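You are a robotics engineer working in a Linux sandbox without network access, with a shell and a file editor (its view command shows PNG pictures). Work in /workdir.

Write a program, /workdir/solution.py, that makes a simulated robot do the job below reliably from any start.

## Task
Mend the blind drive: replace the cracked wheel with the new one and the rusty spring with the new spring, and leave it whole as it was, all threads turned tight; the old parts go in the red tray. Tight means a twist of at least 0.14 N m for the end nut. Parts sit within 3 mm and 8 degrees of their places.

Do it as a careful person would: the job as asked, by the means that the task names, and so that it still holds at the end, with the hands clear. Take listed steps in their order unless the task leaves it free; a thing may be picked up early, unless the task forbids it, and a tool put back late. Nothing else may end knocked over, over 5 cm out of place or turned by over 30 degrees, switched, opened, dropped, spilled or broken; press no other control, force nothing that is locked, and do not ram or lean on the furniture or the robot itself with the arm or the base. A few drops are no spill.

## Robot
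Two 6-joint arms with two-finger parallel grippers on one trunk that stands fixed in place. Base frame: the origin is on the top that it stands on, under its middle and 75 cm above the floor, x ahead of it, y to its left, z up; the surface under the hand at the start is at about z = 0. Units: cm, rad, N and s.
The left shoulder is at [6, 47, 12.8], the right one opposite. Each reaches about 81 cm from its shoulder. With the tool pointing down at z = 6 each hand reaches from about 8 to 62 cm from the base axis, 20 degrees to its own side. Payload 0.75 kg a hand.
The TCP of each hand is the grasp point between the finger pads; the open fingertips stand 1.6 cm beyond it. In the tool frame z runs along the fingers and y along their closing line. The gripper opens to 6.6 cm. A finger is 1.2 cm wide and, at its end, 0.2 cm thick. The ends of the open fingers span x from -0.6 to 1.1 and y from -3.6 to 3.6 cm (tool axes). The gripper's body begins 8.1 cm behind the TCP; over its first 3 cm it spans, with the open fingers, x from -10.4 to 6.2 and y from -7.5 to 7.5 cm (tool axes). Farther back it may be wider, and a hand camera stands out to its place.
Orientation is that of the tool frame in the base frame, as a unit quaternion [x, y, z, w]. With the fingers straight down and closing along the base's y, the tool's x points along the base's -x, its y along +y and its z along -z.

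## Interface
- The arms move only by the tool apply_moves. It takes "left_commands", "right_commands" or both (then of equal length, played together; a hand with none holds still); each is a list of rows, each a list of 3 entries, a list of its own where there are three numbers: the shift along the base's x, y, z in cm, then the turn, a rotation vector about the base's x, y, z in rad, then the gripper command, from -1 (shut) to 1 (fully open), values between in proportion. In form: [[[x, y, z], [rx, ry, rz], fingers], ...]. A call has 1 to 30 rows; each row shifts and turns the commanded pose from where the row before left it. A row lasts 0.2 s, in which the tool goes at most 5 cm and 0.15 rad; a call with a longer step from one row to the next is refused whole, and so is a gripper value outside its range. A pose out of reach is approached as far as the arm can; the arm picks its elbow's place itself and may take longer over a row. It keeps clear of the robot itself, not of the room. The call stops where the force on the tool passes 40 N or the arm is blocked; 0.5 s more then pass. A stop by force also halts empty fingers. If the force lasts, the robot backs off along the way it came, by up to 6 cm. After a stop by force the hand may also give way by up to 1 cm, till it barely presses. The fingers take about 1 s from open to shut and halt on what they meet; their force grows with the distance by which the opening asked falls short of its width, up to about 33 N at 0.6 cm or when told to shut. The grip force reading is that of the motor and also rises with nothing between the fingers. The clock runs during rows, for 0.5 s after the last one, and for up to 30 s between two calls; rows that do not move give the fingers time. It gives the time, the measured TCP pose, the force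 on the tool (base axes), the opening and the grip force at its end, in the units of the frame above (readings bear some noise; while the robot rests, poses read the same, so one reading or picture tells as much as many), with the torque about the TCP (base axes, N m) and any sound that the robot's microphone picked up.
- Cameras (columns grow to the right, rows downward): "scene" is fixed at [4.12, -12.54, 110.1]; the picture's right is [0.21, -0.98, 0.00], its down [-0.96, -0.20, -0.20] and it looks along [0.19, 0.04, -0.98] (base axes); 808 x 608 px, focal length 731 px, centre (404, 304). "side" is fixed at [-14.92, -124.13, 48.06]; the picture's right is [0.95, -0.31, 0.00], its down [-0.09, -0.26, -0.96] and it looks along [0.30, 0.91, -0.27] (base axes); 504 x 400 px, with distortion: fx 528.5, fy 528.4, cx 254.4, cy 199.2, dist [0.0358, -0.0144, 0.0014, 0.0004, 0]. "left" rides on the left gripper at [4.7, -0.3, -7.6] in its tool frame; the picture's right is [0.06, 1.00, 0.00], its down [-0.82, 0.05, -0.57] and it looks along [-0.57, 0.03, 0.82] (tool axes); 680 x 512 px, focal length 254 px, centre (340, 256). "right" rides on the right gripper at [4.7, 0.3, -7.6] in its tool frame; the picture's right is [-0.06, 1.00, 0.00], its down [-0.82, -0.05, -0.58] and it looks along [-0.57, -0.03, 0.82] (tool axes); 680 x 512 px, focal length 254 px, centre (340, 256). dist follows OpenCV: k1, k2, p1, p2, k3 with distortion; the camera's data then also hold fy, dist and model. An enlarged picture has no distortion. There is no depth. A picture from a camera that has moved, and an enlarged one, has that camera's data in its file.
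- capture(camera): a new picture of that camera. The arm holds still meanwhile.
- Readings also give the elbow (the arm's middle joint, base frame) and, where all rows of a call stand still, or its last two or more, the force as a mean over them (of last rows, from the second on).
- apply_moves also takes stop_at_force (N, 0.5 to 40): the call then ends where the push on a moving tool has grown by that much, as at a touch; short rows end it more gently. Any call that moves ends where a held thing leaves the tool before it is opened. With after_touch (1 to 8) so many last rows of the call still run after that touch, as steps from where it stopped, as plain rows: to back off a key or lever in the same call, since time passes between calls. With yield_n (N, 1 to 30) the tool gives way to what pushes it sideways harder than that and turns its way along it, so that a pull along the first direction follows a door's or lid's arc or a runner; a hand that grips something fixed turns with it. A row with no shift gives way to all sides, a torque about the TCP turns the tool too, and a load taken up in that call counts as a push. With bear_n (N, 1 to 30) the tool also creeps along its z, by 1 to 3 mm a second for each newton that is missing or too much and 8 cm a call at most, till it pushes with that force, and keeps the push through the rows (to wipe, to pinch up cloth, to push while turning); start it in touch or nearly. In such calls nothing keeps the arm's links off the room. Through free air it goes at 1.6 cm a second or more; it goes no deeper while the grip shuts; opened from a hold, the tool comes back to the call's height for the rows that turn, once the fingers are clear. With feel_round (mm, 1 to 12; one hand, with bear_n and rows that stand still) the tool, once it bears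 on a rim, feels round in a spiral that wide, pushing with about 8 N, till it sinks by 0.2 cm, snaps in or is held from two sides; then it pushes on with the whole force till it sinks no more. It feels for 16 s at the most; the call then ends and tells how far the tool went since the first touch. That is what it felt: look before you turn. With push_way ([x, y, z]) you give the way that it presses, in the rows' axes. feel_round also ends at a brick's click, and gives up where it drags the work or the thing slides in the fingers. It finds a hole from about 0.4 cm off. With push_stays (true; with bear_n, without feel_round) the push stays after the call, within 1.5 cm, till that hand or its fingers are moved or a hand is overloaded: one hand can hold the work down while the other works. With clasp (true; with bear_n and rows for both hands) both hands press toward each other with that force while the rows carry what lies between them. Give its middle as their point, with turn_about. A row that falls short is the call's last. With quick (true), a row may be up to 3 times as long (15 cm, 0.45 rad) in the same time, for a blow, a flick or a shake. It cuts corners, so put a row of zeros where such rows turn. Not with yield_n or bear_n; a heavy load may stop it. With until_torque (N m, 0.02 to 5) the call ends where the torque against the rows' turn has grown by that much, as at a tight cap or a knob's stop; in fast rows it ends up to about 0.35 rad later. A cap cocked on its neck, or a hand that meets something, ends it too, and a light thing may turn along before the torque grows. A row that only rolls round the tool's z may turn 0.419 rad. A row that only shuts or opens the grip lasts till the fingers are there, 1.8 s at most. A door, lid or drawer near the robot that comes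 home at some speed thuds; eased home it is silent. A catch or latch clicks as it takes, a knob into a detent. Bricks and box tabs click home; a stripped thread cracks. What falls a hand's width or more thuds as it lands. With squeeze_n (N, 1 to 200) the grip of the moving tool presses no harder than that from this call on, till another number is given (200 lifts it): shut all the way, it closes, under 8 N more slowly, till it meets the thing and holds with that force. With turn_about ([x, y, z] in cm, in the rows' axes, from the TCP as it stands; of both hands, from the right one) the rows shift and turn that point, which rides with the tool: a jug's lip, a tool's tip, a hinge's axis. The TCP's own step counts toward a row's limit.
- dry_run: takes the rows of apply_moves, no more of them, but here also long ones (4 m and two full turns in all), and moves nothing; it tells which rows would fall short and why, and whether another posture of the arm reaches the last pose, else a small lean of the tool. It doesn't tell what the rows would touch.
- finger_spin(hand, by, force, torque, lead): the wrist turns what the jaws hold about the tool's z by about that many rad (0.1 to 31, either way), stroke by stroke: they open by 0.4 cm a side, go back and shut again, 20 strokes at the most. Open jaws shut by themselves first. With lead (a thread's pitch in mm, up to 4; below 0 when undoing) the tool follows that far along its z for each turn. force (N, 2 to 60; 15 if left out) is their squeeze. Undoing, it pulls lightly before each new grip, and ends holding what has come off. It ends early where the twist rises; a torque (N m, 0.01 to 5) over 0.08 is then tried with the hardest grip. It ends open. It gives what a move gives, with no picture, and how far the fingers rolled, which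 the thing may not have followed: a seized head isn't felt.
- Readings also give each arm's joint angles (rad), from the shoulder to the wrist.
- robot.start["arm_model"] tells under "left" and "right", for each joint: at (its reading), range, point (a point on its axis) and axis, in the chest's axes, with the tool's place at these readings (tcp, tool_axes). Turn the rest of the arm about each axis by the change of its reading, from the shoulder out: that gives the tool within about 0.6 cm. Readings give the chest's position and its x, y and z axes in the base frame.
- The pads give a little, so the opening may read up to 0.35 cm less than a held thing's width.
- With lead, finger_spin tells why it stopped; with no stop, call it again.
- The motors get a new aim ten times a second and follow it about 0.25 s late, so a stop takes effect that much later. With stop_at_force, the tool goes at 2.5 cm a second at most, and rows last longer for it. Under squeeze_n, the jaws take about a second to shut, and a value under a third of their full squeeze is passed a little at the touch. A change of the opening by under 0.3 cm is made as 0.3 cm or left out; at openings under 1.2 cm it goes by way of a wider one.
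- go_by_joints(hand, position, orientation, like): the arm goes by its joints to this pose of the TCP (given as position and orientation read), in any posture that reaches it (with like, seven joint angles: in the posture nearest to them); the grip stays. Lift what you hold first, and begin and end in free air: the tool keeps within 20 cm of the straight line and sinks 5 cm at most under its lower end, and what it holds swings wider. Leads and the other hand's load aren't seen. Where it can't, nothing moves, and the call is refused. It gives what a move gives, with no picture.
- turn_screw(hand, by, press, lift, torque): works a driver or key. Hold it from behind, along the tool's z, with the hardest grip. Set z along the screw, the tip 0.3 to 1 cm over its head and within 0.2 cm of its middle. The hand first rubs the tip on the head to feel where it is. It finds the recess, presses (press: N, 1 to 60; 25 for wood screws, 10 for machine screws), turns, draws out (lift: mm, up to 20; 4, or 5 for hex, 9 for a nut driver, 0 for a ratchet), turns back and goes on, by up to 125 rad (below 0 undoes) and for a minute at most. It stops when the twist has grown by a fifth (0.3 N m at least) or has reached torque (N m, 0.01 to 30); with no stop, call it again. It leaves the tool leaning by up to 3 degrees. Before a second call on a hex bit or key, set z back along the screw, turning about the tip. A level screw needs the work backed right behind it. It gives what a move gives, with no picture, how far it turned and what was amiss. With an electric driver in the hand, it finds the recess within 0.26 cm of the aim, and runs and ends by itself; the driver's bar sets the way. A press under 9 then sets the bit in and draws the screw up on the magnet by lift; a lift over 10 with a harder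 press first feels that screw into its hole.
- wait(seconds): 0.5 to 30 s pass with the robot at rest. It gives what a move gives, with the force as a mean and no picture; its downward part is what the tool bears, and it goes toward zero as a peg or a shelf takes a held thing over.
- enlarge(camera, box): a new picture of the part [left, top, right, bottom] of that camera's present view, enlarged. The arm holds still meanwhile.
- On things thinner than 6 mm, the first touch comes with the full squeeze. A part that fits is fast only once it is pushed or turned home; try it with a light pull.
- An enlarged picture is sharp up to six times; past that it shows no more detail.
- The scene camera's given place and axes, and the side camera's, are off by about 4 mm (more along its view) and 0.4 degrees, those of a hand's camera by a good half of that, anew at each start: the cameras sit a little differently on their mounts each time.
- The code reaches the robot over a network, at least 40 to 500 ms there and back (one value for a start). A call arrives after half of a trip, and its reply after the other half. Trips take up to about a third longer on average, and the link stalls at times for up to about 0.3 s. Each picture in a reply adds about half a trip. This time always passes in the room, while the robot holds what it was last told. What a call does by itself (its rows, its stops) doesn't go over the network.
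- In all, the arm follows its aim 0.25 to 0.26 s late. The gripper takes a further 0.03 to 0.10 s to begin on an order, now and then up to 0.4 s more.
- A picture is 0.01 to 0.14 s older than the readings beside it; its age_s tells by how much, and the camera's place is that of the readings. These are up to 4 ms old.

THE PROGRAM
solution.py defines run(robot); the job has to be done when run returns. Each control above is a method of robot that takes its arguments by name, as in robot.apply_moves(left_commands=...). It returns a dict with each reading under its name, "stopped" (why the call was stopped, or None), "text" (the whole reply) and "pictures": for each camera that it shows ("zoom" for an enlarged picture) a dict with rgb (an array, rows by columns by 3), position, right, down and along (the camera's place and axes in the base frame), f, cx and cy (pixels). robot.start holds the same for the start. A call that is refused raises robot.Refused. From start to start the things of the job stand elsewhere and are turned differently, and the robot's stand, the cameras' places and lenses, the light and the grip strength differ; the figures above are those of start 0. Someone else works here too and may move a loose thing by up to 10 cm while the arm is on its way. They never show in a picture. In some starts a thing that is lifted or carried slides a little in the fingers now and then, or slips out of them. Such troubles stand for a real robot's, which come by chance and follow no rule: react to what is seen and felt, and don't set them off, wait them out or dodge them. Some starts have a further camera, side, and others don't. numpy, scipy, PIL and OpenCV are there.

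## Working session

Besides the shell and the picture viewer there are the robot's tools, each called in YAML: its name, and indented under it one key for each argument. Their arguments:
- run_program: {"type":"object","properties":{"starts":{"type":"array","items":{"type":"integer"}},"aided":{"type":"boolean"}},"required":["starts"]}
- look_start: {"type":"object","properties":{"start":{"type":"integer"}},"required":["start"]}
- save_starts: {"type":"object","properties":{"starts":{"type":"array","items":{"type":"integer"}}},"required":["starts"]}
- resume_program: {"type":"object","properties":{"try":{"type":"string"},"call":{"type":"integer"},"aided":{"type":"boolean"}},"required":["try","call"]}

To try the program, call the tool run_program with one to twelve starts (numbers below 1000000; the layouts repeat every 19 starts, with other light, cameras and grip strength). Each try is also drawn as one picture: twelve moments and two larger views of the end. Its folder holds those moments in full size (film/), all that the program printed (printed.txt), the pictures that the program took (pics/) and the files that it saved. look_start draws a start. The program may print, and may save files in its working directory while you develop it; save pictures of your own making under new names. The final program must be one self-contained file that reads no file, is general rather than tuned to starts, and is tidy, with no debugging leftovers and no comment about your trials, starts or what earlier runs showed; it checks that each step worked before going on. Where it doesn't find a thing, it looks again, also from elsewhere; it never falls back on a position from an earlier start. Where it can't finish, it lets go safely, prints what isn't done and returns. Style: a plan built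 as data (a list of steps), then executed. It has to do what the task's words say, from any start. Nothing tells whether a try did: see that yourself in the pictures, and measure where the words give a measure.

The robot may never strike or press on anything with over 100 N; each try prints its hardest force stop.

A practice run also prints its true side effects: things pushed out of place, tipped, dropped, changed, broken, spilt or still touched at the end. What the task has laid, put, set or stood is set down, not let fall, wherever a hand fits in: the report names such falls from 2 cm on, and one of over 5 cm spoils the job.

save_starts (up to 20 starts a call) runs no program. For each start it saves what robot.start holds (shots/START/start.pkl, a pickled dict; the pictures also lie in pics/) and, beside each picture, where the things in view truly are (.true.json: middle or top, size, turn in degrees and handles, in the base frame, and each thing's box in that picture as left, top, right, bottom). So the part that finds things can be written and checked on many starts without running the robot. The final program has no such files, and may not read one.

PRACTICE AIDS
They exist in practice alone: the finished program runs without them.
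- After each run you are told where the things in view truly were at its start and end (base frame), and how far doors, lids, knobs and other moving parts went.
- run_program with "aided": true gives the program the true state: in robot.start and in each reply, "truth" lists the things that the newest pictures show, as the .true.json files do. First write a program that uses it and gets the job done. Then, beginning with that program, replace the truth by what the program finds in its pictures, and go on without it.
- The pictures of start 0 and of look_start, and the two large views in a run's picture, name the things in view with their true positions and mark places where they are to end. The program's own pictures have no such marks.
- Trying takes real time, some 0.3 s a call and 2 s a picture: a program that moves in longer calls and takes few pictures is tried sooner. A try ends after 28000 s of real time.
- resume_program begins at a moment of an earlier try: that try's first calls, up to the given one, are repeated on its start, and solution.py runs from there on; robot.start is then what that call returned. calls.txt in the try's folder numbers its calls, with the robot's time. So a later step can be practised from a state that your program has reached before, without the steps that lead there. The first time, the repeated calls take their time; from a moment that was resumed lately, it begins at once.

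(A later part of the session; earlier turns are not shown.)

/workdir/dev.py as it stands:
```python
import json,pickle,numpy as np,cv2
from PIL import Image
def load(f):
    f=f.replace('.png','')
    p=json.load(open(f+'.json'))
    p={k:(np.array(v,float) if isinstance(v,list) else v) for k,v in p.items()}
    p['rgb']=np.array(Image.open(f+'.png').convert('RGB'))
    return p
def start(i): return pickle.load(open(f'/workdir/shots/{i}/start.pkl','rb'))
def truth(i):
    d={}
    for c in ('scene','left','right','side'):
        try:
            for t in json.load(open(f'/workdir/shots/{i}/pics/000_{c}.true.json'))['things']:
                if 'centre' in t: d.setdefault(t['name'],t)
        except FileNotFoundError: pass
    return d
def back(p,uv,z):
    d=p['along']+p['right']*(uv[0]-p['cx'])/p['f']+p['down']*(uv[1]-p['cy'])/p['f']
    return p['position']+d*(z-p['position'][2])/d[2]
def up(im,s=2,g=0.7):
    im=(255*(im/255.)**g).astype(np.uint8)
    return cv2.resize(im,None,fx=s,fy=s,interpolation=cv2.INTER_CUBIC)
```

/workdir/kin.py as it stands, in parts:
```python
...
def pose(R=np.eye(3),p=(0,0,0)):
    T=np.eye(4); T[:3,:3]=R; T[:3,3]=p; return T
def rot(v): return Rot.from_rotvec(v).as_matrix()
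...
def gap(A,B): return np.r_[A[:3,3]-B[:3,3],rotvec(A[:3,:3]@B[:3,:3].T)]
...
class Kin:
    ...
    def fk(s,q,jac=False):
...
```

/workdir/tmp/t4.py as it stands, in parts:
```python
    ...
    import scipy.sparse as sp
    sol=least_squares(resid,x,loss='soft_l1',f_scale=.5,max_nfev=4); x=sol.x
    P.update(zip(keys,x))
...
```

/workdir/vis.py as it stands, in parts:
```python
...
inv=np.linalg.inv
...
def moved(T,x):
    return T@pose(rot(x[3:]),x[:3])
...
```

View /workdir/tmp/a.png

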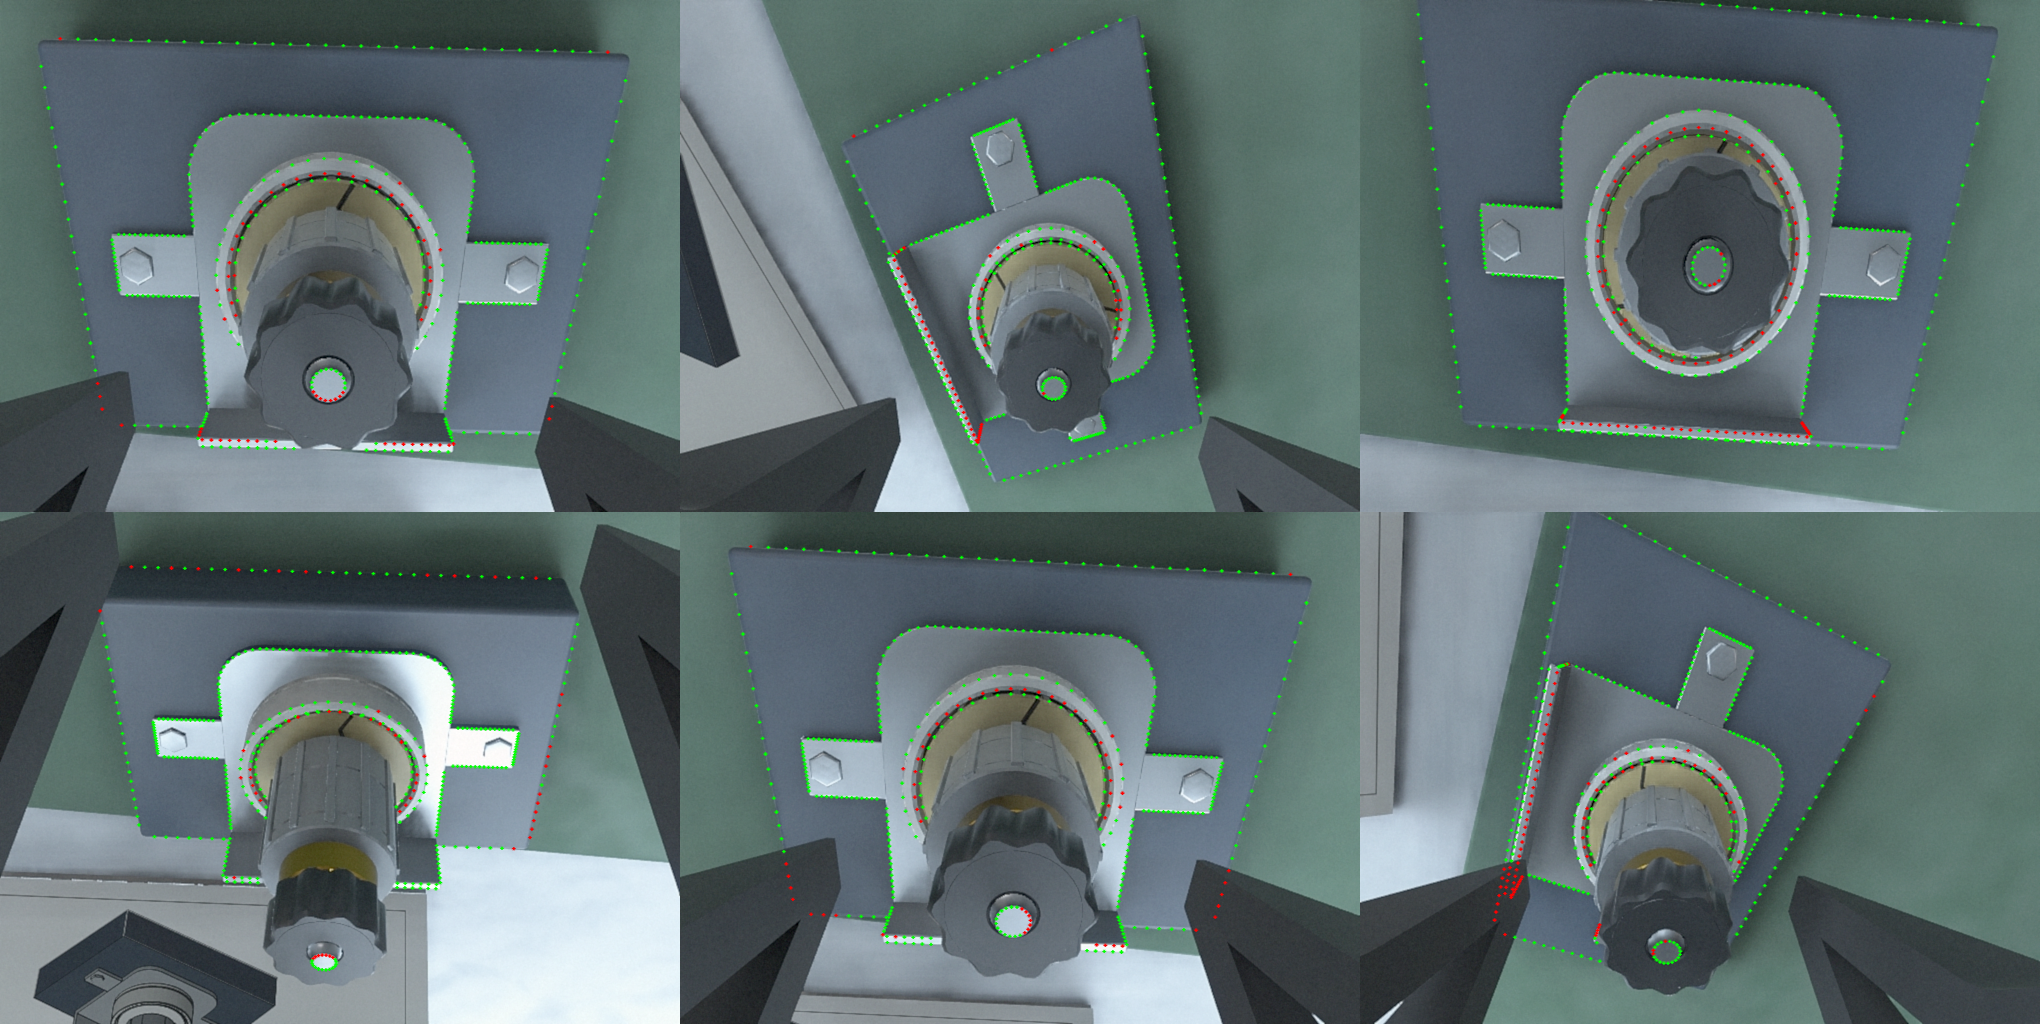

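```bash
cd /workdir; sed -i "s/^P=dict(bx=7.*/P=dict(bx=7.,by=5.0,bz=2.2,rb=0.3,px=3.58,pf=3.59,pz=2.47,cr=1.445,y0=4.11,y1=4.39,flz=4.45,tx=5.77,ty=0.794,tz=2.43,sr=0.31,sz=10.3,gr=2.84,gi=2.48,gz=3.95,fr=1.0,bo=5.2,br=.45,boz=2.7,wr=2.395,wz=3.82)/; s/it<4/it<0/g; s/max_nfev=4/max_nfev=10/" tmp/t4.py; python3 tmp/t4.py | tail -32
cat > tmp/t5.py <<'E'
import sys; sys.path.insert(0,'/workdir')
from dev import *; from arm import *
from scipy.optimize import least_squares
np.set_printoptions(suppress=True,linewidth=200)
P,V=pickle.load(open('tmp/ba.pkl','rb')); V=[v for v in V if v[1] and v[1]['tag']!='spun']
K=Kin(start(0),'left')
for T,d in V:
    B=pose(rot([0,0,np.radians(-89)]),[37.3,15.5,0.6]); print(d['tag'],np.round(gap(B@inv(T)@d['mount'],d['read'])*[1,1,1,57.3,57.3,57.3],2))
def resid(x,full=False):
    B=pose(rot([0,0,np.radians(-89)+x[6]]),[37.3+x[7],15.5+x[8],0.6+x[15]]); o=[]
    for T,d in V:
        o.append(gap(B@inv(T)@moved(d['mount'],x[9:15]),K.fk(d['q']+x[:6]))*[1,1,1,57.3,57.3,57.3])
    if full: return np.array(o)
    return np.r_[(np.array(o)/[.03,.03,.03,.15,.15,.1]).ravel(),x[:6]/.1,x[6]/.005,x[7:9]/.05,x[9:12]/.1,x[12:15]/.005,x[15]/.05]
x=least_squares(resid,np.zeros(16)).x; print(np.round(np.degrees(x[:7]),2),np.round(x[7:12],3),np.degrees(x[12:15]).round(2),x[15]); print(np.round(resid(x,True),2))
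E
python3 tmp/t5.py
```

```text
{'bx': 7.0, 'by': 5.009, 'bz': 2.19, 'rb': 0.254, 'px': 3.587, 'pf': 3.594, 'pz': 2.46, 'cr': 1.444, 'y0': 4.125, 'y1': 4.389, 'flz': 4.458, 'tx': 5.776, 'ty': 0.795, 'tz': 2.428, 'sr': 0.304, 'sz': 10.277, 'gr': 2.844, 'gi': 2.5, 'gz': 3.914, 'fr': 1.0, 'bo': 5.2, 'br': 0.45, 'boz': 2.7, 'wr': 2.4, 'wz': 3.782}
[0.97 0.97 0.96 0.97 0.97 0.96 0.94 0.96 0.96 0.96 0.91 0.9  0.99 0.96 0.92 0.91 0.97 0.96 0.95 0.88 0.87 0.97 0.79] 0.3024312184352617
{'bx': 7.0, 'by': 5.009, 'bz': 2.19, 'rb': 0.254, 'px': 3.587, 'pf': 3.594, 'pz': 2.46, 'cr': 1.444, 'y0': 4.125, 'y1': 4.389, 'flz': 4.458, 'tx': 5.776, 'ty': 0.795, 'tz': 2.428, 'sr': 0.304, 'sz': 10.277, 'gr': 2.844, 'gi': 2.5, 'gz': 3.914, 'fr': 1.0, 'bo': 5.2, 'br': 0.45, 'boz': 2.7, 'wr': 2.4, 'wz': 3.781}
[0.97 0.97 0.96 0.96 0.97 0.96 0.94 0.96 0.96 0.96 0.91 0.9  0.99 0.96 0.92 0.91 0.97 0.96 0.95 0.88 0.87 0.97 0.79] 0.3021060840067121
corner-1 22 res -0.13 sd 0.11 good 0.99 str 15.5
corner1 23 res 0.01 sd 0.15 good 0.98 str 19.5
flange end-1 22 res 0.05 sd 0.41 good 0.87 str 15.0
flange end1 22 res 0.01 sd 0.49 good 0.70 str 6.6
flange0 23 res -0.13 sd 0.65 good 0.89 str 28.8
flange1 23 res 0.00 sd 0.19 good 0.94 str 31.8
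footx-1 1 res -0.01 sd 0.00 good 1.00 str 8.4
footx1 3 res -0.05 sd 0.22 good 1.00 str 7.8
footy-1 12 res 0.03 sd 0.15 good 0.95 str 9.1
front 23 res 0.01 sd 0.08 good 1.00 str 21.6
guard 23 res -0.03 sd 0.11 good 0.89 str 10.1
guard in 23 res 0.02 sd 0.19 good 0.92 str 22.8
plate a-1 22 res -0.03 sd 0.12 good 1.00 str 18.4
plate a1 23 res 0.01 sd 0.17 good 0.99 str 18.3
plate b-1 20 res 0.02 sd 0.09 good 1.00 str 24.3
plate b1 22 res -0.03 sd 0.13 good 0.98 str 26.6
stud 23 res -0.01 sd 0.09 good 0.92 str 30.8
tab end-1 22 res 0.03 sd 0.19 good 1.00 str 17.8
tab end1 23 res 0.03 sd 0.12 good 1.00 str 23.1
tab-1-1 21 res 0.10 sd 0.10 good 1.00 str 27.4
tab-11 22 res 0.09 sd 0.28 good 0.97 str 33.7
tab1-1 23 res -0.05 sd 0.12 good 1.00 str 30.2
tab11 23 res -0.07 sd 0.17 good 1.00 str 34.9
topx-1 22 res 0.04 sd 0.24 good 0.93 str 4.6
topx1 20 res -0.01 sd 0.11 good 0.92 str 4.3
topy-1 11 res -0.02 sd 0.07 good 0.95 str 10.9
topy1 23 res 0.03 sd 0.18 good 0.92 str 10.1
wheel 23 res 0.05 sd 0.23 good 0.92 str 20.5
from [1, 1, 1, 1, 1, 1] [ 0.55  0.68 -0.31  5.4  -0.73 -1.  ]
from [-1, -1, -1, -1, -1, -1] [ 0.49  0.74 -0.37  5.46 -0.53 -0.92]
from [1, -1, 1, -1, 1, -1] [ 0.53  0.71 -0.34  5.45 -0.6  -1.02]
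from [-1, 1, -1, 1, -1, 1] [ 0.56  0.71 -0.33  5.42 -0.75 -1.01]
(37.3, 15.5, 24) [ 0.55  0.62 -0.4   5.43 -0.58 -0.23]
(37.3, 15.5, 13.5) [ 0.48  0.71 -0.34  5.31 -0.61 -1.49]
(37.3, 15.5, 15, 1.2) [ 0.59  0.76 -0.34  5.46 -0.14 -1.43]
(37.3, 15.5, 15, -1.2) [ 0.49  0.75 -0.37  4.86 -0.72 -1.2 ]
(30, 15.5, 16) [ 0.75  0.85 -0.33  5.19 -1.23 -1.37]
(42, 15.5, 17) [ 0.41  0.59 -0.34  5.54 -0.52 -1.  ]
(37.3, 23, 16) [ 0.44  0.66 -0.33  5.37  0.04 -1.52]
(37.3, 8, 16) [ 0.62  0.69 -0.35  5.3  -1.22 -0.72]
(35, 15.5, 16, 0, (0, -0.25)) [ 0.76  0.69 -0.27  5.24 -1.26 -0.95]
(37.3, 13, 16, 0, (0.25, 0)) [ 0.69  0.65  0.04  5.37 -1.28 -0.5 ]
(26, 15.5, 14) [ 0.81  0.93 -0.39  5.23 -1.56 -1.83]
(26, 15.5, 8) [ 0.73  0.94 -0.34  4.96 -1.34 -2.39]
back [ 0.55  0.73 -0.31  5.39 -0.74 -1.25]
back2 [ 0.5   0.71 -0.35  5.28 -0.57 -1.49]
at nut [ 0.48  0.7  -0.33  5.29 -0.49 -1.67]
narrow [ 0.49  0.72 -0.31  5.33 -0.55 -1.63]
[ 0.54  0.69 -0.36 -3.84  2.71  0.89  0.92] [-0.414  0.365  0.045  0.093  0.046] [0.54 0.18 0.  ] -0.02957007177888212
[[-0.   -0.05  0.03 -0.02 -0.08  0.01]
 [-0.06  0.02 -0.01  0.06  0.13  0.05]
 [-0.03 -0.02  0.01  0.05  0.06  0.01]
 [-0.   -0.02  0.01  0.01 -0.08  0.03]
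 [-0.04 -0.07 -0.04  0.01  0.06 -0.03]
 [-0.01 -0.02  0.02 -0.05 -0.04  0.01]
 [ 0.   -0.07  0.01  0.29 -0.12 -0.08]
 [ 0.08  0.01 -0.01  0.01  0.32  0.11]
 [ 0.01  0.03 -0.06 -0.04  0.09 -0.04]
 [-0.04 -0.06  0.05  0.1  -0.15 -0.15]
 [-0.08 -0.09 -0.04  0.   -0.   -0.08]
 [ 0.1  -0.    0.06 -0.02  0.   -0.  ]
 [ 0.03  0.05 -0.06  0.18  0.05 -0.09]
 [ 0.06 -0.    0.07  0.04  0.18 -0.06]
 [ 0.04  0.06 -0.08  0.14 -0.06  0.  ]
 [ 0.06  0.09 -0.05  0.03 -0.02  0.05]
 [ 0.01 -0.01  0.02  0.01 -0.07  0.07]
 [-0.   -0.01  0.01 -0.06  0.03  0.01]
 [ 0.01 -0.01  0.03  0.01  0.06  0.09]
 [ 0.02  0.02  0.04  0.05  0.01  0.12]]
```

```bash
cd /workdir && ls && ls runs tmp && wc -l *.py && cat kin.py vis.py
```

```text
arm.py
blk.py
build.py
dev.py
ex1.py
kin.py
mont.py
pics
runs
shots
solution.py
start0
tmp
vis.py
runs:
002_start0
003_start0
004_start0

tmp:
a.png
an1.py
b.png
ba.pkl
m0.png
m1.png
m2.png
t1.py
t2.py
t3.py
t4.py
t5.py
   75 arm.py
   48 blk.py
    4 build.py
   23 dev.py
   29 ex1.py
   29 kin.py
   13 mont.py
  283 solution.py
  101 vis.py
  605 total
import numpy as np
from scipy.spatial.transform import Rotation as Rot
def pose(R=np.eye(3),p=(0,0,0)):
    T=np.eye(4); T[:3,:3]=R; T[:3,3]=p; return T
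def rot(v): return Rot.from_rotvec(v).as_matrix()
def rotvec(R): return Rot.from_matrix(R).as_rotvec()
def gap(A,B): return np.r_[A[:3,3]-B[:3,3],rotvec(A[:3,:3]@B[:3,:3].T)]
J6=[0,1,3,4,5,6]
class Kin:
    def __init__(s,start,h):
        m=start['arm_model'][h]; c=np.array([0,0,12.8])
        s.at=np.array(m['at'])[J6]; s.pt=np.array(m['point'])[J6]+c; s.ax=np.array(m['axis'])[J6]; s.ax/=np.linalg.norm(s.ax,axis=1)[:,None]
        s.T0=pose(Rot.from_matrix(np.array(m['tool_axes']).T).as_matrix(),np.array(m['tcp'])+c); s.range=np.array(m['range'])[J6]
    def fk(s,q,jac=False):
        T=np.eye(4); A=[];P=[]
        for a,p,d in zip(s.ax,s.pt,q-s.at):
            A.append(T[:3,:3]@a); P.append(T[:3,:3]@p+T[:3,3])
            R=rot(a*d); T=T@pose(R,p-R@p)
        T=T@s.T0
        if not jac: return T
        A=np.array(A);P=np.array(P)
        return T,np.vstack([np.cross(A,T[:3,3]-P).T,A.T])
    def ik(s,G,q):
        q=np.array(q,float)
        for _ in range(40):
            T,J=s.fk(q,True); e=gap(G,T)
            if np.abs(e).max()<1e-6: break
            d=np.linalg.solve(J,e); q+=d*min(1,0.3/np.abs(d).max())
        return q
import numpy as np, cv2
from kin import pose, rot, rotvec, gap
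inv=np.linalg.inv
def unit(v): return v/np.linalg.norm(v,axis=-1,keepdims=True)
def apply(T,P): return np.asarray(P,float)@T[:3,:3].T+T[:3,3]
class Picture:
    def __init__(s,d):
        s.rgb=d['rgb']; s.f=float(d['f']); s.c=np.array([d['cx'],d['cy']])-0.5
        U,_,V=np.linalg.svd(np.array([d['right'],d['down'],d['along']]).T)
        s.told=pose(U@V,d['position']); s.h,s.w=s.rgb.shape[:2]
        s.tone=cv2.GaussianBlur(np.sqrt(s.rgb.astype(np.float32)+4)*16,(0,0),0.7)
    def project(s,P): return s.c+s.f*P[...,:2]/np.maximum(P[...,2:],0.1)
    def inside(s,uv,m=2): return (uv[...,0]>m)&(uv[...,1]>m)&(uv[...,0]<s.w-1-m)&(uv[...,1]<s.h-1-m)
    def sample(s,im,uv):
        uv=uv.astype(np.float32); sh=uv.shape[:-1]; uv=uv.reshape(sh[0],-1,2)
        return cv2.remap(im,uv[...,0],uv[...,1],cv2.INTER_LINEAR,borderMode=cv2.BORDER_REPLICATE).reshape(sh+im.shape[2:])
    def normals(s,P,D):
        t=unit(s.project(P+1e-3*D)-s.project(P)+1e-12)
        return np.stack([-t[...,1],t[...,0]],-1)
    def edges(s,uv,n,reach):
        k=np.arange(-reach-2,reach+3.0); t=np.stack([n[:,1],-n[:,0]],-1)
        g=uv[:,None,None]+k[None,:,None,None]*n[:,None,None]+np.arange(-2,3.0)[None,None,:,None]*t[:,None,None]
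        prof=s.sample(s.tone,g).mean(2)
        d=(prof[:,2:]-prof[:,:-2])/2
        m=np.sqrt((d**2).mean(-1)+3*((d-d.mean(-1,keepdims=True))**2).mean(-1))
        a,b,c=m[:,:-2],m[:,1:-1],m[:,2:]
        peak=(b>a)&(b>=c)
        off=k[2:-2]+0.5*(a-c)/np.minimum(a-2*b+c,-1e-6)
        return np.where(peak,off,0),np.where(peak,b,0),d[:,1:-1].mean(-1)
def hides_box(lo,hi):
    lo,hi=np.array(lo)+0.03,np.array(hi)-0.03
    def f(eye,P):
        d=P-eye+1e-9; a,b=(lo-eye)/d,(hi-eye)/d
        return np.maximum(np.minimum(a,b).max(1),0)<np.minimum(np.maximum(a,b).min(1),1)
    return f
def span(eye,P,r):
    d=P-eye+1e-9; a=(d[:,:2]**2).sum(1); b=d[:,:2]@eye[:2]; q=b*b-a*(eye[:2]@eye[:2]-r*r)
    w=np.sqrt(np.maximum(q,0)); return (-b-w)/a,(-b+w)/a
def hides_tube(r,z0,z1,bore=0):
    def f(eye,P):
        dz=P[:,2]-eye[2]+1e-9; a,b=(z0+0.02-eye[2])/dz,(z1-0.02-eye[2])/dz
        t0,t1=span(eye,P,r-0.02); t0=np.maximum(np.maximum(t0,np.minimum(a,b)),0); t1=np.minimum(np.minimum(t1,np.maximum(a,b)),1)
        hit=t0<t1
        if bore:
            u0,u1=span(eye,P,bore+0.02); hit&=~((u0<=t0)&(u1>=t1))
        return hit
    return f
def line(a,b,step=0.25,trim=0.15):
    a,b=np.array(a,float),np.array(b,float); L=np.linalg.norm(b-a); n=max(int(L/step),2)
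    t=np.linspace(trim/L,1-trim/L,n)[:,None]
    return np.hstack([a+t*(b-a),np.tile((b-a)/L,(n,1))])
def arc(r,z,c=(0,0),a0=0,a1=2*np.pi,n=48):
    a=a0+(np.arange(n)+0.5)/n*(a1-a0)
    return np.stack([c[0]+r*np.cos(a),c[1]+r*np.sin(a),z+0*a,-np.sin(a),np.cos(a),0*a],1)
def flanks(eye,r,z0,z1):
    d=np.hypot(*eye[:2])
    if d<1.15*r: return np.zeros((0,6))
    a=np.arctan2(eye[1],eye[0])+np.arccos(r/d)*np.array([-1,1])
    return np.vstack([line((r*np.cos(t),r*np.sin(t),z0),(r*np.cos(t),r*np.sin(t),z1),0.15,0.1) for t in a])
def moved(T,x):
    return T@pose(rot(x[3:]),x[:3])
def match(off,strength,shift,sigma):
    s=np.sqrt(np.minimum(strength,25))*(strength>1.2)*np.exp(-0.5*((off-shift[:,None])/sigma)**2)
    k=s.argmax(1); i=np.arange(len(k))
    return off[i,k],np.where(s[i,k]>1e-3,strength[i,k],0)
def fit(pic,outline,T,reaches,spread=(2,2,2,.1,.1,.1),masked=None):
    T0=T; W=np.diag(1/np.array(spread,float)**2)
    for reach in reaches:
        E,ids=outline(inv(T)[:3,3])
        P=apply(T,E[:,:3]); uv=pic.project(P)
        ok=pic.inside(uv,3)
        if masked is not None: ok&=~masked(P,uv)
        E,P,uv,ids=E[ok],P[ok],uv[ok],ids[ok]
        if len(E)<10: return T,None
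        n=pic.normals(P,E[:,3:]@T[:3,:3].T)
        off,st,_=pic.edges(uv,n,int(reach)+1)
        g=np.hstack([n,-(n*P[:,:2]).sum(1,keepdims=True)/P[:,2:]])*pic.f/P[:,2:]@T[:3,:3]
        J=np.hstack([g,np.cross(E[:,:3],g)])
        D=inv(T0)@T; x0=np.r_[D[:3,:3].T@D[:3,3],rotvec(D[:3,:3])]
        x=np.zeros(6)
        for sigma in reach*np.array([.7,.6,.5,.4,.35,.3]):
            o,s=match(off,st,J@x,max(sigma,0.8)); r=o-J@x
            w=s/(s+3)/(1+(r/(0.6*max(sigma,0.8)))**2)/max(sigma,1)**2/2
            H=J.T@(J*w[:,None])+W
            x=np.linalg.solve(H,J.T@(w*o)-W@x0)
        T=moved(T,x)
    r=o-J@x; good=(s>1.5)&(abs(r)<1.0)
    return T,dict(E=E,ids=ids,uv=uv+n*o[:,None],n=n,r=r,s=s,good=good,support=good.mean(),count=good.sum(),sd=np.sqrt(np.diag(inv(H))),rms=np.sqrt((r[good]**2).mean()) if good.any() else 9)
def draw(pic,T,res,sc=2,g=0.7):
    im=cv2.resize((255*(pic.rgb/255.)**g).astype(np.uint8),None,fx=sc,fy=sc,interpolation=cv2.INTER_CUBIC)
    if res is None: return im
    uv=pic.project(apply(T,res['E'][:,:3]))
    for u,ok in zip(uv,res['good']):
        cv2.circle(im,tuple(np.round(((u+.5)*sc-.5)*8).astype(int)),9,(0,255,0) if ok else (255,0,0),-1,cv2.LINE_AA,3)
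    return im
def field(pic,blur):
    gx=cv2.Sobel(pic.tone,cv2.CV_32F,1,0)/8; gy=cv2.Sobel(pic.tone,cv2.CV_32F,0,1)/8
    def dot(a,b): return (a*b).mean(-1)+3*((a-a.mean(-1,keepdims=True))*(b-b.mean(-1,keepdims=True))).mean(-1)
    xx,yy,xy=dot(gx,gx),dot(gy,gy),dot(gx,gy)
    F=np.dstack([xx-yy,2*xy])/(xx+yy+9)[...,None]
    return cv2.GaussianBlur(F,(0,0),blur)
```

```bash
cd /workdir && cat blk.py arm.py ex1.py build.py dev.py
```

```text
from vis import *
# heights above the mat
PAR=dict(bx=6.97,by=4.97,bz=2.17,fx=6.97,fy=4.97,fz=0.03,px=3.6,pf=3.6,pz=2.5,cr=1.4,y0=4.2,y1=4.4,flz=4.5,tx=5.8,ty=0.8,tz=2.5,sr=0.28,sz=10.3,gr=2.85,gi=2.55,gz=4.0,bolt=5.2)
def block_edges(p):
    g={}
    for sx in (-1,1):
        g['top x%d'%sx]=line((sx*p['bx'],-4.8,p['bz']),(sx*p['bx'],4.8,p['bz']),0.4)
        g['top y%d'%sx]=line((-6.8,sx*p['by'],p['bz']),(6.8,sx*p['by'],p['bz']),0.4)
        g['foot x%d'%sx]=line((sx*p['fx'],-4.8,p['fz']),(sx*p['fx'],4.8,p['fz']),0.4)
        g['foot y%d'%sx]=line((-6.8,sx*p['fy'],p['fz']),(6.8,sx*p['fy'],p['fz']),0.4)
        g['plate a%d'%sx]=line((sx*p['px'],-2.2,p['pz']),(sx*p['px'],-0.9,p['pz']),0.15)
        g['plate b%d'%sx]=line((sx*p['px'],0.9,p['pz']),(sx*p['px'],4.1,p['pz']),0.2)
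        a0=-np.pi/2 if sx>0 else -np.pi
        g['corner%d'%sx]=arc(p['cr'],p['pz'],(sx*(p['px']-p['cr']),p['cr']-p['pf']),a0,a0+np.pi/2,10)
        g['tab end%d'%sx]=line((sx*p['tx'],-.8,p['tz']),(sx*p['tx'],.8,p['tz']),0.12)
        for sy in (-1,1): g['tab%d%d'%(sx,sy)]=line((sx*3.7,sy*p['ty'],p['tz']),(sx*5.8,sy*p['ty'],p['tz']),0.15)
        g['flange end%d'%sx]=line((sx*p['px'],p['y0'],2.6),(sx*p['px'],p['y0'],4.5),0.2)
    g['front']=line((-2.2,-p['pf'],p['pz']),(2.2,-p['pf'],p['pz']),0.2)
    g['flange0']=line((-3.6,p['y0'],p['flz']),(3.6,p['y0'],p['flz']))
    g['flange1']=line((-3.6,p['y1'],p['flz']),(3.6,p['y1'],p['flz']))
    g['stud']=arc(p['sr'],p['sz'],n=20)
    g['guard']=arc(p['gr'],p['gz']); g['guard in']=arc(p['gi'],p['gz'])
    return g
def block_outline(p,stack=((1.8,4,7.7),(1.45,7.7,10.1))):
    g=block_edges(p); names=list(g); E=np.vstack(list(g.values())); ids=np.concatenate([[k]*len(v) for k,v in enumerate(g.values())])
    solids=[hides_box((-6.95,-4.95,0),(6.95,4.95,2.15)),hides_box((-3.6,4.2,2.2),(3.6,4.4,4.5)),hides_tube(2.8,2.5,3.95,2.6)]+[hides_tube(*s) for s in stack]
    def outline(eye):
        ok=~np.any([f(eye,E[:,:3]) for f in solids],0)
        i=np.nonzero(ok)[0]
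        return E[i],i
    return outline,E,ids,names
def coarse(pic,outline,T,reach_px,yaws,scales=(1,)):
    k=max(1,pic.f/200); F=cv2.resize(field(pic,1.2*k),None,fx=1/k,fy=1/k,interpolation=cv2.INTER_AREA)
    m=int(reach_px/k); best=[]
    for a in yaws:
      for sc in scales:
        T1=T@pose(rot([0,0,a])); T1[:3,3]*=sc
        E,_=outline(inv(T1)[:3,3]); P=apply(T1,E[:,:3]); uv=(pic.project(P)+.5)/k-.5; n=pic.normals(P,E[:,3:]@T1[:3,:3].T)
        lo=np.floor(uv.min(0)).astype(int); ij=np.round(uv-lo).astype(int)
        if ij.max()>1500: continue
        K=np.zeros((ij[:,1].max()+1,ij[:,0].max()+1,2),np.float32)
        np.add.at(K,(ij[:,1],ij[:,0]),np.stack([n[:,0]**2-n[:,1]**2,2*n[:,0]*n[:,1]],1))
        W=cv2.warpAffine(F,np.float32([[1,0,m-lo[0]],[0,1,m-lo[1]]]),(K.shape[1]+2*m,K.shape[0]+2*m))
        S=cv2.matchTemplate(W,K,cv2.TM_CCORR)/len(E)
        j,i=np.unravel_index(S.argmax(),S.shape); d=(np.array([i,j])-m)*k
        c=P.mean(0); c2=c+np.r_[d*c[2]/pic.f,0]
        best.append((S.max(),pose(p=c2-c)@T1))
    return sorted(best,key=lambda b:-b[0])
from blk import *
from kin import *
import pickle
DOWN=rot([0,np.pi,0])
def between(A,B,t):
    g=gap(B,A); return pose(rot(g[3:]*t)@A[:3,:3],A[:3,3]+g[:3]*t)
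FV=dict(tipnear=[0.83,3.3,1.62],tipfar=[-0.114,3.3,1.62],far=[-1.188,3.29,-4.8],apex=[.469,3.3,-.548],cutfar=[-.554,3.31,-5.76],cutnear=[1.601,3.29,-4.69],tipout=[1.009,3.306,1.3],back=[2.75,3.312,-4.2])
FE=np.vstack([line(np.multiply(FV[a],[1,sg,1]),np.multiply(FV[b],[1,sg,1]),st) for sg in (-1,1) for a,b,st in [('tipnear','tipfar',.08),('tipfar','far',.25),('apex','cutfar',.25),('apex','cutnear',.25),('tipout','back',.25)]])
LOG=[]
class Arm:
    def __init__(s,robot,side):
        s.robot,s.side=robot,side; st=robot.start
        s.kin=Kin(st,side); s.take(st); s.cmd=s.read.copy(); s.grip=1.0
        s.band=np.array([5.5,12,11,6,2.5,4])*1e-3; s.sag=np.zeros(6); s.qc=s.q.copy()
    def calibrate(s,d):
        pic=Picture(d); M=inv(pic.told)@s.read; out=lambda eye:(FE,np.arange(len(FE)))
        fits=[fit(pic,out,T,[8,5,3,2],spread=(.5,.5,.5,.005,.005,.005)) for _,T in coarse(pic,out,M,25,[0],(.95,1,1.05))]
        s.mount,res=max(fits,key=lambda f:f[1]['count']); s.told_mount=M
        print('mount',s.side,np.round(gap(inv(s.mount),inv(M)),3),res['support'])
    def take(s,r):
        h=s.side; s.last=r
        s.read=pose(Rot.from_quat(r[h+'_orientation']).as_matrix(),r[h+'_position'])
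        s.q=s.kin.ik(s.read,np.array(r[h+'_joint angles'])[J6]); s.opening=r[h+'_opening']
    def send(s,poses,grip=None,**opt):
        s.grip=s.grip if grip is None else grip
        rows=[]
        for P in poses:
            g=gap(P,s.cmd); n=int(max(np.linalg.norm(g[:3])/4.9,np.linalg.norm(g[3:])/0.148))+1
            rows+=[[(g[:3]/n).tolist(),(g[3:]/n).tolist(),float(s.grip)]]*n; s.cmd=P
        for k in range(0,len(rows),30):
            r=s.robot.apply_moves(**{s.side+'_commands':rows[k:k+30]},**opt); s.take(r)
            if r['stopped']: print('STOPPED',r['stopped']); break
        s.qc=s.kin.ik(s.cmd,s.q)
        return r
    def go(s,G,step=3.0,grip=None,least=0.001,**opt):
        g=gap(G,s.read); n=int(max(np.linalg.norm(g[:3])/step,np.linalg.norm(g[3:])/0.12))+1
        q=s.q.copy(); q0=q; u=np.clip(s.qc-s.q-s.sag,-s.band,s.band); poses=[]; run=np.zeros(6)
        for k in range(1,n+1):
            q1=s.kin.ik(between(s.read,G,k/n),q); d=q1-q; q=q1
            u=np.clip(u+d*np.where(abs(d)>least,1e3,1),-s.band,s.band)
            poses.append(s.kin.fk(q+s.sag+u))
        r=s.send(poses+poses[-1:],grip,**opt)
        lag=s.qc-s.q; slid=(abs(s.q-q0)>0.003)&(abs(u)>=s.band)&((s.q-q0)*u>0)
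        s.sag=np.where(slid,lag-u,np.clip(s.sag,lag-s.band,lag+s.band))
        return r
    def settle(s,G,tol=0.05,n=4,log=False):
        for k in range(n):
            s.go(G); e=gap(s.read,G)
            if log: print('  settle',k,np.round(e*[1,1,1,57,57,57],2),np.round((s.q-s.kin.ik(G,s.q))*1e3,1),np.round(s.sag*1e3,1))
            if np.linalg.norm(e[:3])<tol and np.linalg.norm(e[3:])<0.008: break
    def exercise(s):
        q=s.q.copy(); lags=[]
        for sg in (1,-1):
            s.send([s.kin.fk(q+sg*0.04*np.array([.6,1,-1,1,1,1]))]*2); lags.append(s.qc-s.q)
        s.band=np.abs(lags[0]-lags[1])/2; s.sag=(lags[0]+lags[1])/2
        print('band',np.round(s.band*1e3,1),'sag',np.round(s.sag*1e3,1))
    def look(s,box=None,tag=''):
        if box is None: d=s.robot.capture(camera=s.side)['pictures'][s.side]
        else: d=s.robot.enlarge(camera=s.side,box=[int(b) for b in box])['pictures']['zoom']
        LOG.append(dict(tag=tag,pic=d,side=s.side,read=s.read,q=s.q,cmd=s.cmd,opening=s.opening,mount=s.mount,told_mount=s.told_mount,box=box))
        pickle.dump(LOG[-1],open('v%03d.pkl'%len(LOG),'wb'))
        return Picture(d)
    def box(s,P,margin=8):
        uv=np.array([340,256])+254*P[:,:2]/P[:,2:]
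        lo=np.maximum(uv.min(0)-margin,0); hi=np.minimum(uv.max(0)+margin,[680,512])
        return [lo[0],lo[1],hi[0],hi[1]]
def shrunk(pic,k):
    d=dict(rgb=cv2.resize(pic.rgb,None,fx=1/k,fy=1/k,interpolation=cv2.INTER_AREA),f=pic.f/k,cx=(pic.c[0]+.5)/k,cy=(pic.c[1]+.5)/k,right=pic.told[:3,0],down=pic.told[:3,1],along=pic.told[:3,2],position=pic.told[:3,3])
    return Picture(d)
def lock(pic,out,T,cm=3):
    px=pic.f/np.linalg.norm(T[:3,3]); small=shrunk(pic,px/11) if px>14 else pic; p=small.f/np.linalg.norm(T[:3,3])
    fits=[fit(small,out,T1,[6,4,3,2]) for _,T1 in coarse(small,out,T,cm*p,np.radians([-6,-3,0,3,6]),(0.96,1,1.04))[:4]]
    T,res=max(fits,key=lambda f:f[1]['count'] if f[1] else 0)
    return fit(pic,out,T,[4,3,2])
CORNERS=np.array([[x,y,z] for x in (-7,7) for y in (-5,5) for z in (0,2.2)]+[[0,1.5,10.3],[0,-1.5,10.3]])
def run(robot):
    np.set_printoptions(suppress=True,linewidth=200)
    a=Arm(robot,'left'); a.calibrate(robot.start['pictures']['left'])
    B=pose(rot([0,0,np.radians(-89)]),[37.3,15.5,0.6]); out=block_outline(PAR)[0]
    err=[np.zeros(6)]
    def true(): return pose(rot(err[0][3:])@a.read[:3,:3],a.read[:3,3]+err[0][:3])
    def aim(G): return pose(rot(-err[0][3:])@G[:3,:3],G[:3,3]-err[0][:3])
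    def see(tag,zoom=True):
        T=a.mount@inv(true())@B
        pic=a.look(a.box(apply(T,CORNERS),14) if zoom else None,tag)
        T,res=lock(pic,out,T,1.5 if zoom else 3)
        if res and res['support']>0.55: err[0]=gap(B@inv(T)@a.mount,a.read)
        print(tag,np.round(a.read[:3,3],2),np.round(err[0]*[1,1,1,57.3,57.3,57.3],2),res and round(res['support'],2))
    def at(x,y,z,yaw=0,tilt=(0,0)): return pose(rot([tilt[0],tilt[1],0])@rot([0,0,yaw])@DOWN,[x,y,z])
    a.go(at(37.3,15.5,18)); a.exercise(); a.settle(at(37.3,15.5,18),log=True); see('first',False)
    G=aim(at(37.3,15.5,18)); q=a.kin.ik(G,a.q)
    for sg in ([1,1,1,1,1,1],[-1,-1,-1,-1,-1,-1],[1,-1,1,-1,1,-1],[-1,1,-1,1,-1,1]):
        a.go(a.kin.fk(q+0.03*np.array(sg))); a.settle(G,log=True); see('from %s'%sg)
    for p in [(37.3,15.5,24),(37.3,15.5,13.5),(37.3,15.5,15,1.2),(37.3,15.5,15,-1.2),(30,15.5,16),(42,15.5,17),(37.3,23,16),(37.3,8,16),(35,15.5,16,0,(0,-.25)),(37.3,13,16,0,(.25,0)),(26,15.5,14),(26,15.5,8)]:
        a.settle(aim(at(*p)),log=True); see(str(p))
    a.settle(aim(at(26.2,0,8,0)),log=True); a.look(None,'spring'); a.look([280,130,400,230],'spring')
    a.go(aim(at(20,10,12,0)))
    a.settle(aim(at(13.9,19,9,0)),log=True); a.look(None,'wheel'); a.look([260,110,420,240],'wheel')
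    a.go(aim(at(26,15.5,18)))
    a.settle(aim(at(37.3,15.5,15)),log=True); see('back')
    a.settle(aim(at(37.3,15.5,13.5)),log=True); see('back2')
    a.go(aim(at(37.3,15.5,11.1)),step=1); a.settle(aim(at(37.3,15.5,11.1)),log=True); see('at nut')
    r=a.send([a.cmd],grip=0.2); print(r['text']); see('narrow')
    r=robot.finger_spin(hand='left',by=-3.0,force=30,lead=-1.25); print(r['text']); a.take(r); see('spun')
import sys,re
src=''.join(open(f).read()+'\n' for f in sys.argv[1:])
src=re.sub(r'^from (kin|vis|blk|arm|lib\w*) import .*\n','',src,flags=re.M)
open('/workdir/solution.py','w').write(src)
import json,pickle,numpy as np,cv2
from PIL import Image
def load(f):
    f=f.replace('.png','')
    p=json.load(open(f+'.json'))
    p={k:(np.array(v,float) if isinstance(v,list) else v) for k,v in p.items()}
    p['rgb']=np.array(Image.open(f+'.png').convert('RGB'))
    return p
def start(i): return pickle.load(open(f'/workdir/shots/{i}/start.pkl','rb'))
def truth(i):
    d={}
    for c in ('scene','left','right','side'):
        try:
            for t in json.load(open(f'/workdir/shots/{i}/pics/000_{c}.true.json'))['things']:
                if 'centre' in t: d.setdefault(t['name'],t)
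        except FileNotFoundError: pass
    return d
def back(p,uv,z):
    d=p['along']+p['right']*(uv[0]-p['cx'])/p['f']+p['down']*(uv[1]-p['cy'])/p['f']
    return p['position']+d*(z-p['position'][2])/d[2]
def up(im,s=2,g=0.7):
    im=(255*(im/255.)**g).astype(np.uint8)
    return cv2.resize(im,None,fx=s,fy=s,interpolation=cv2.INTER_CUBIC)
```

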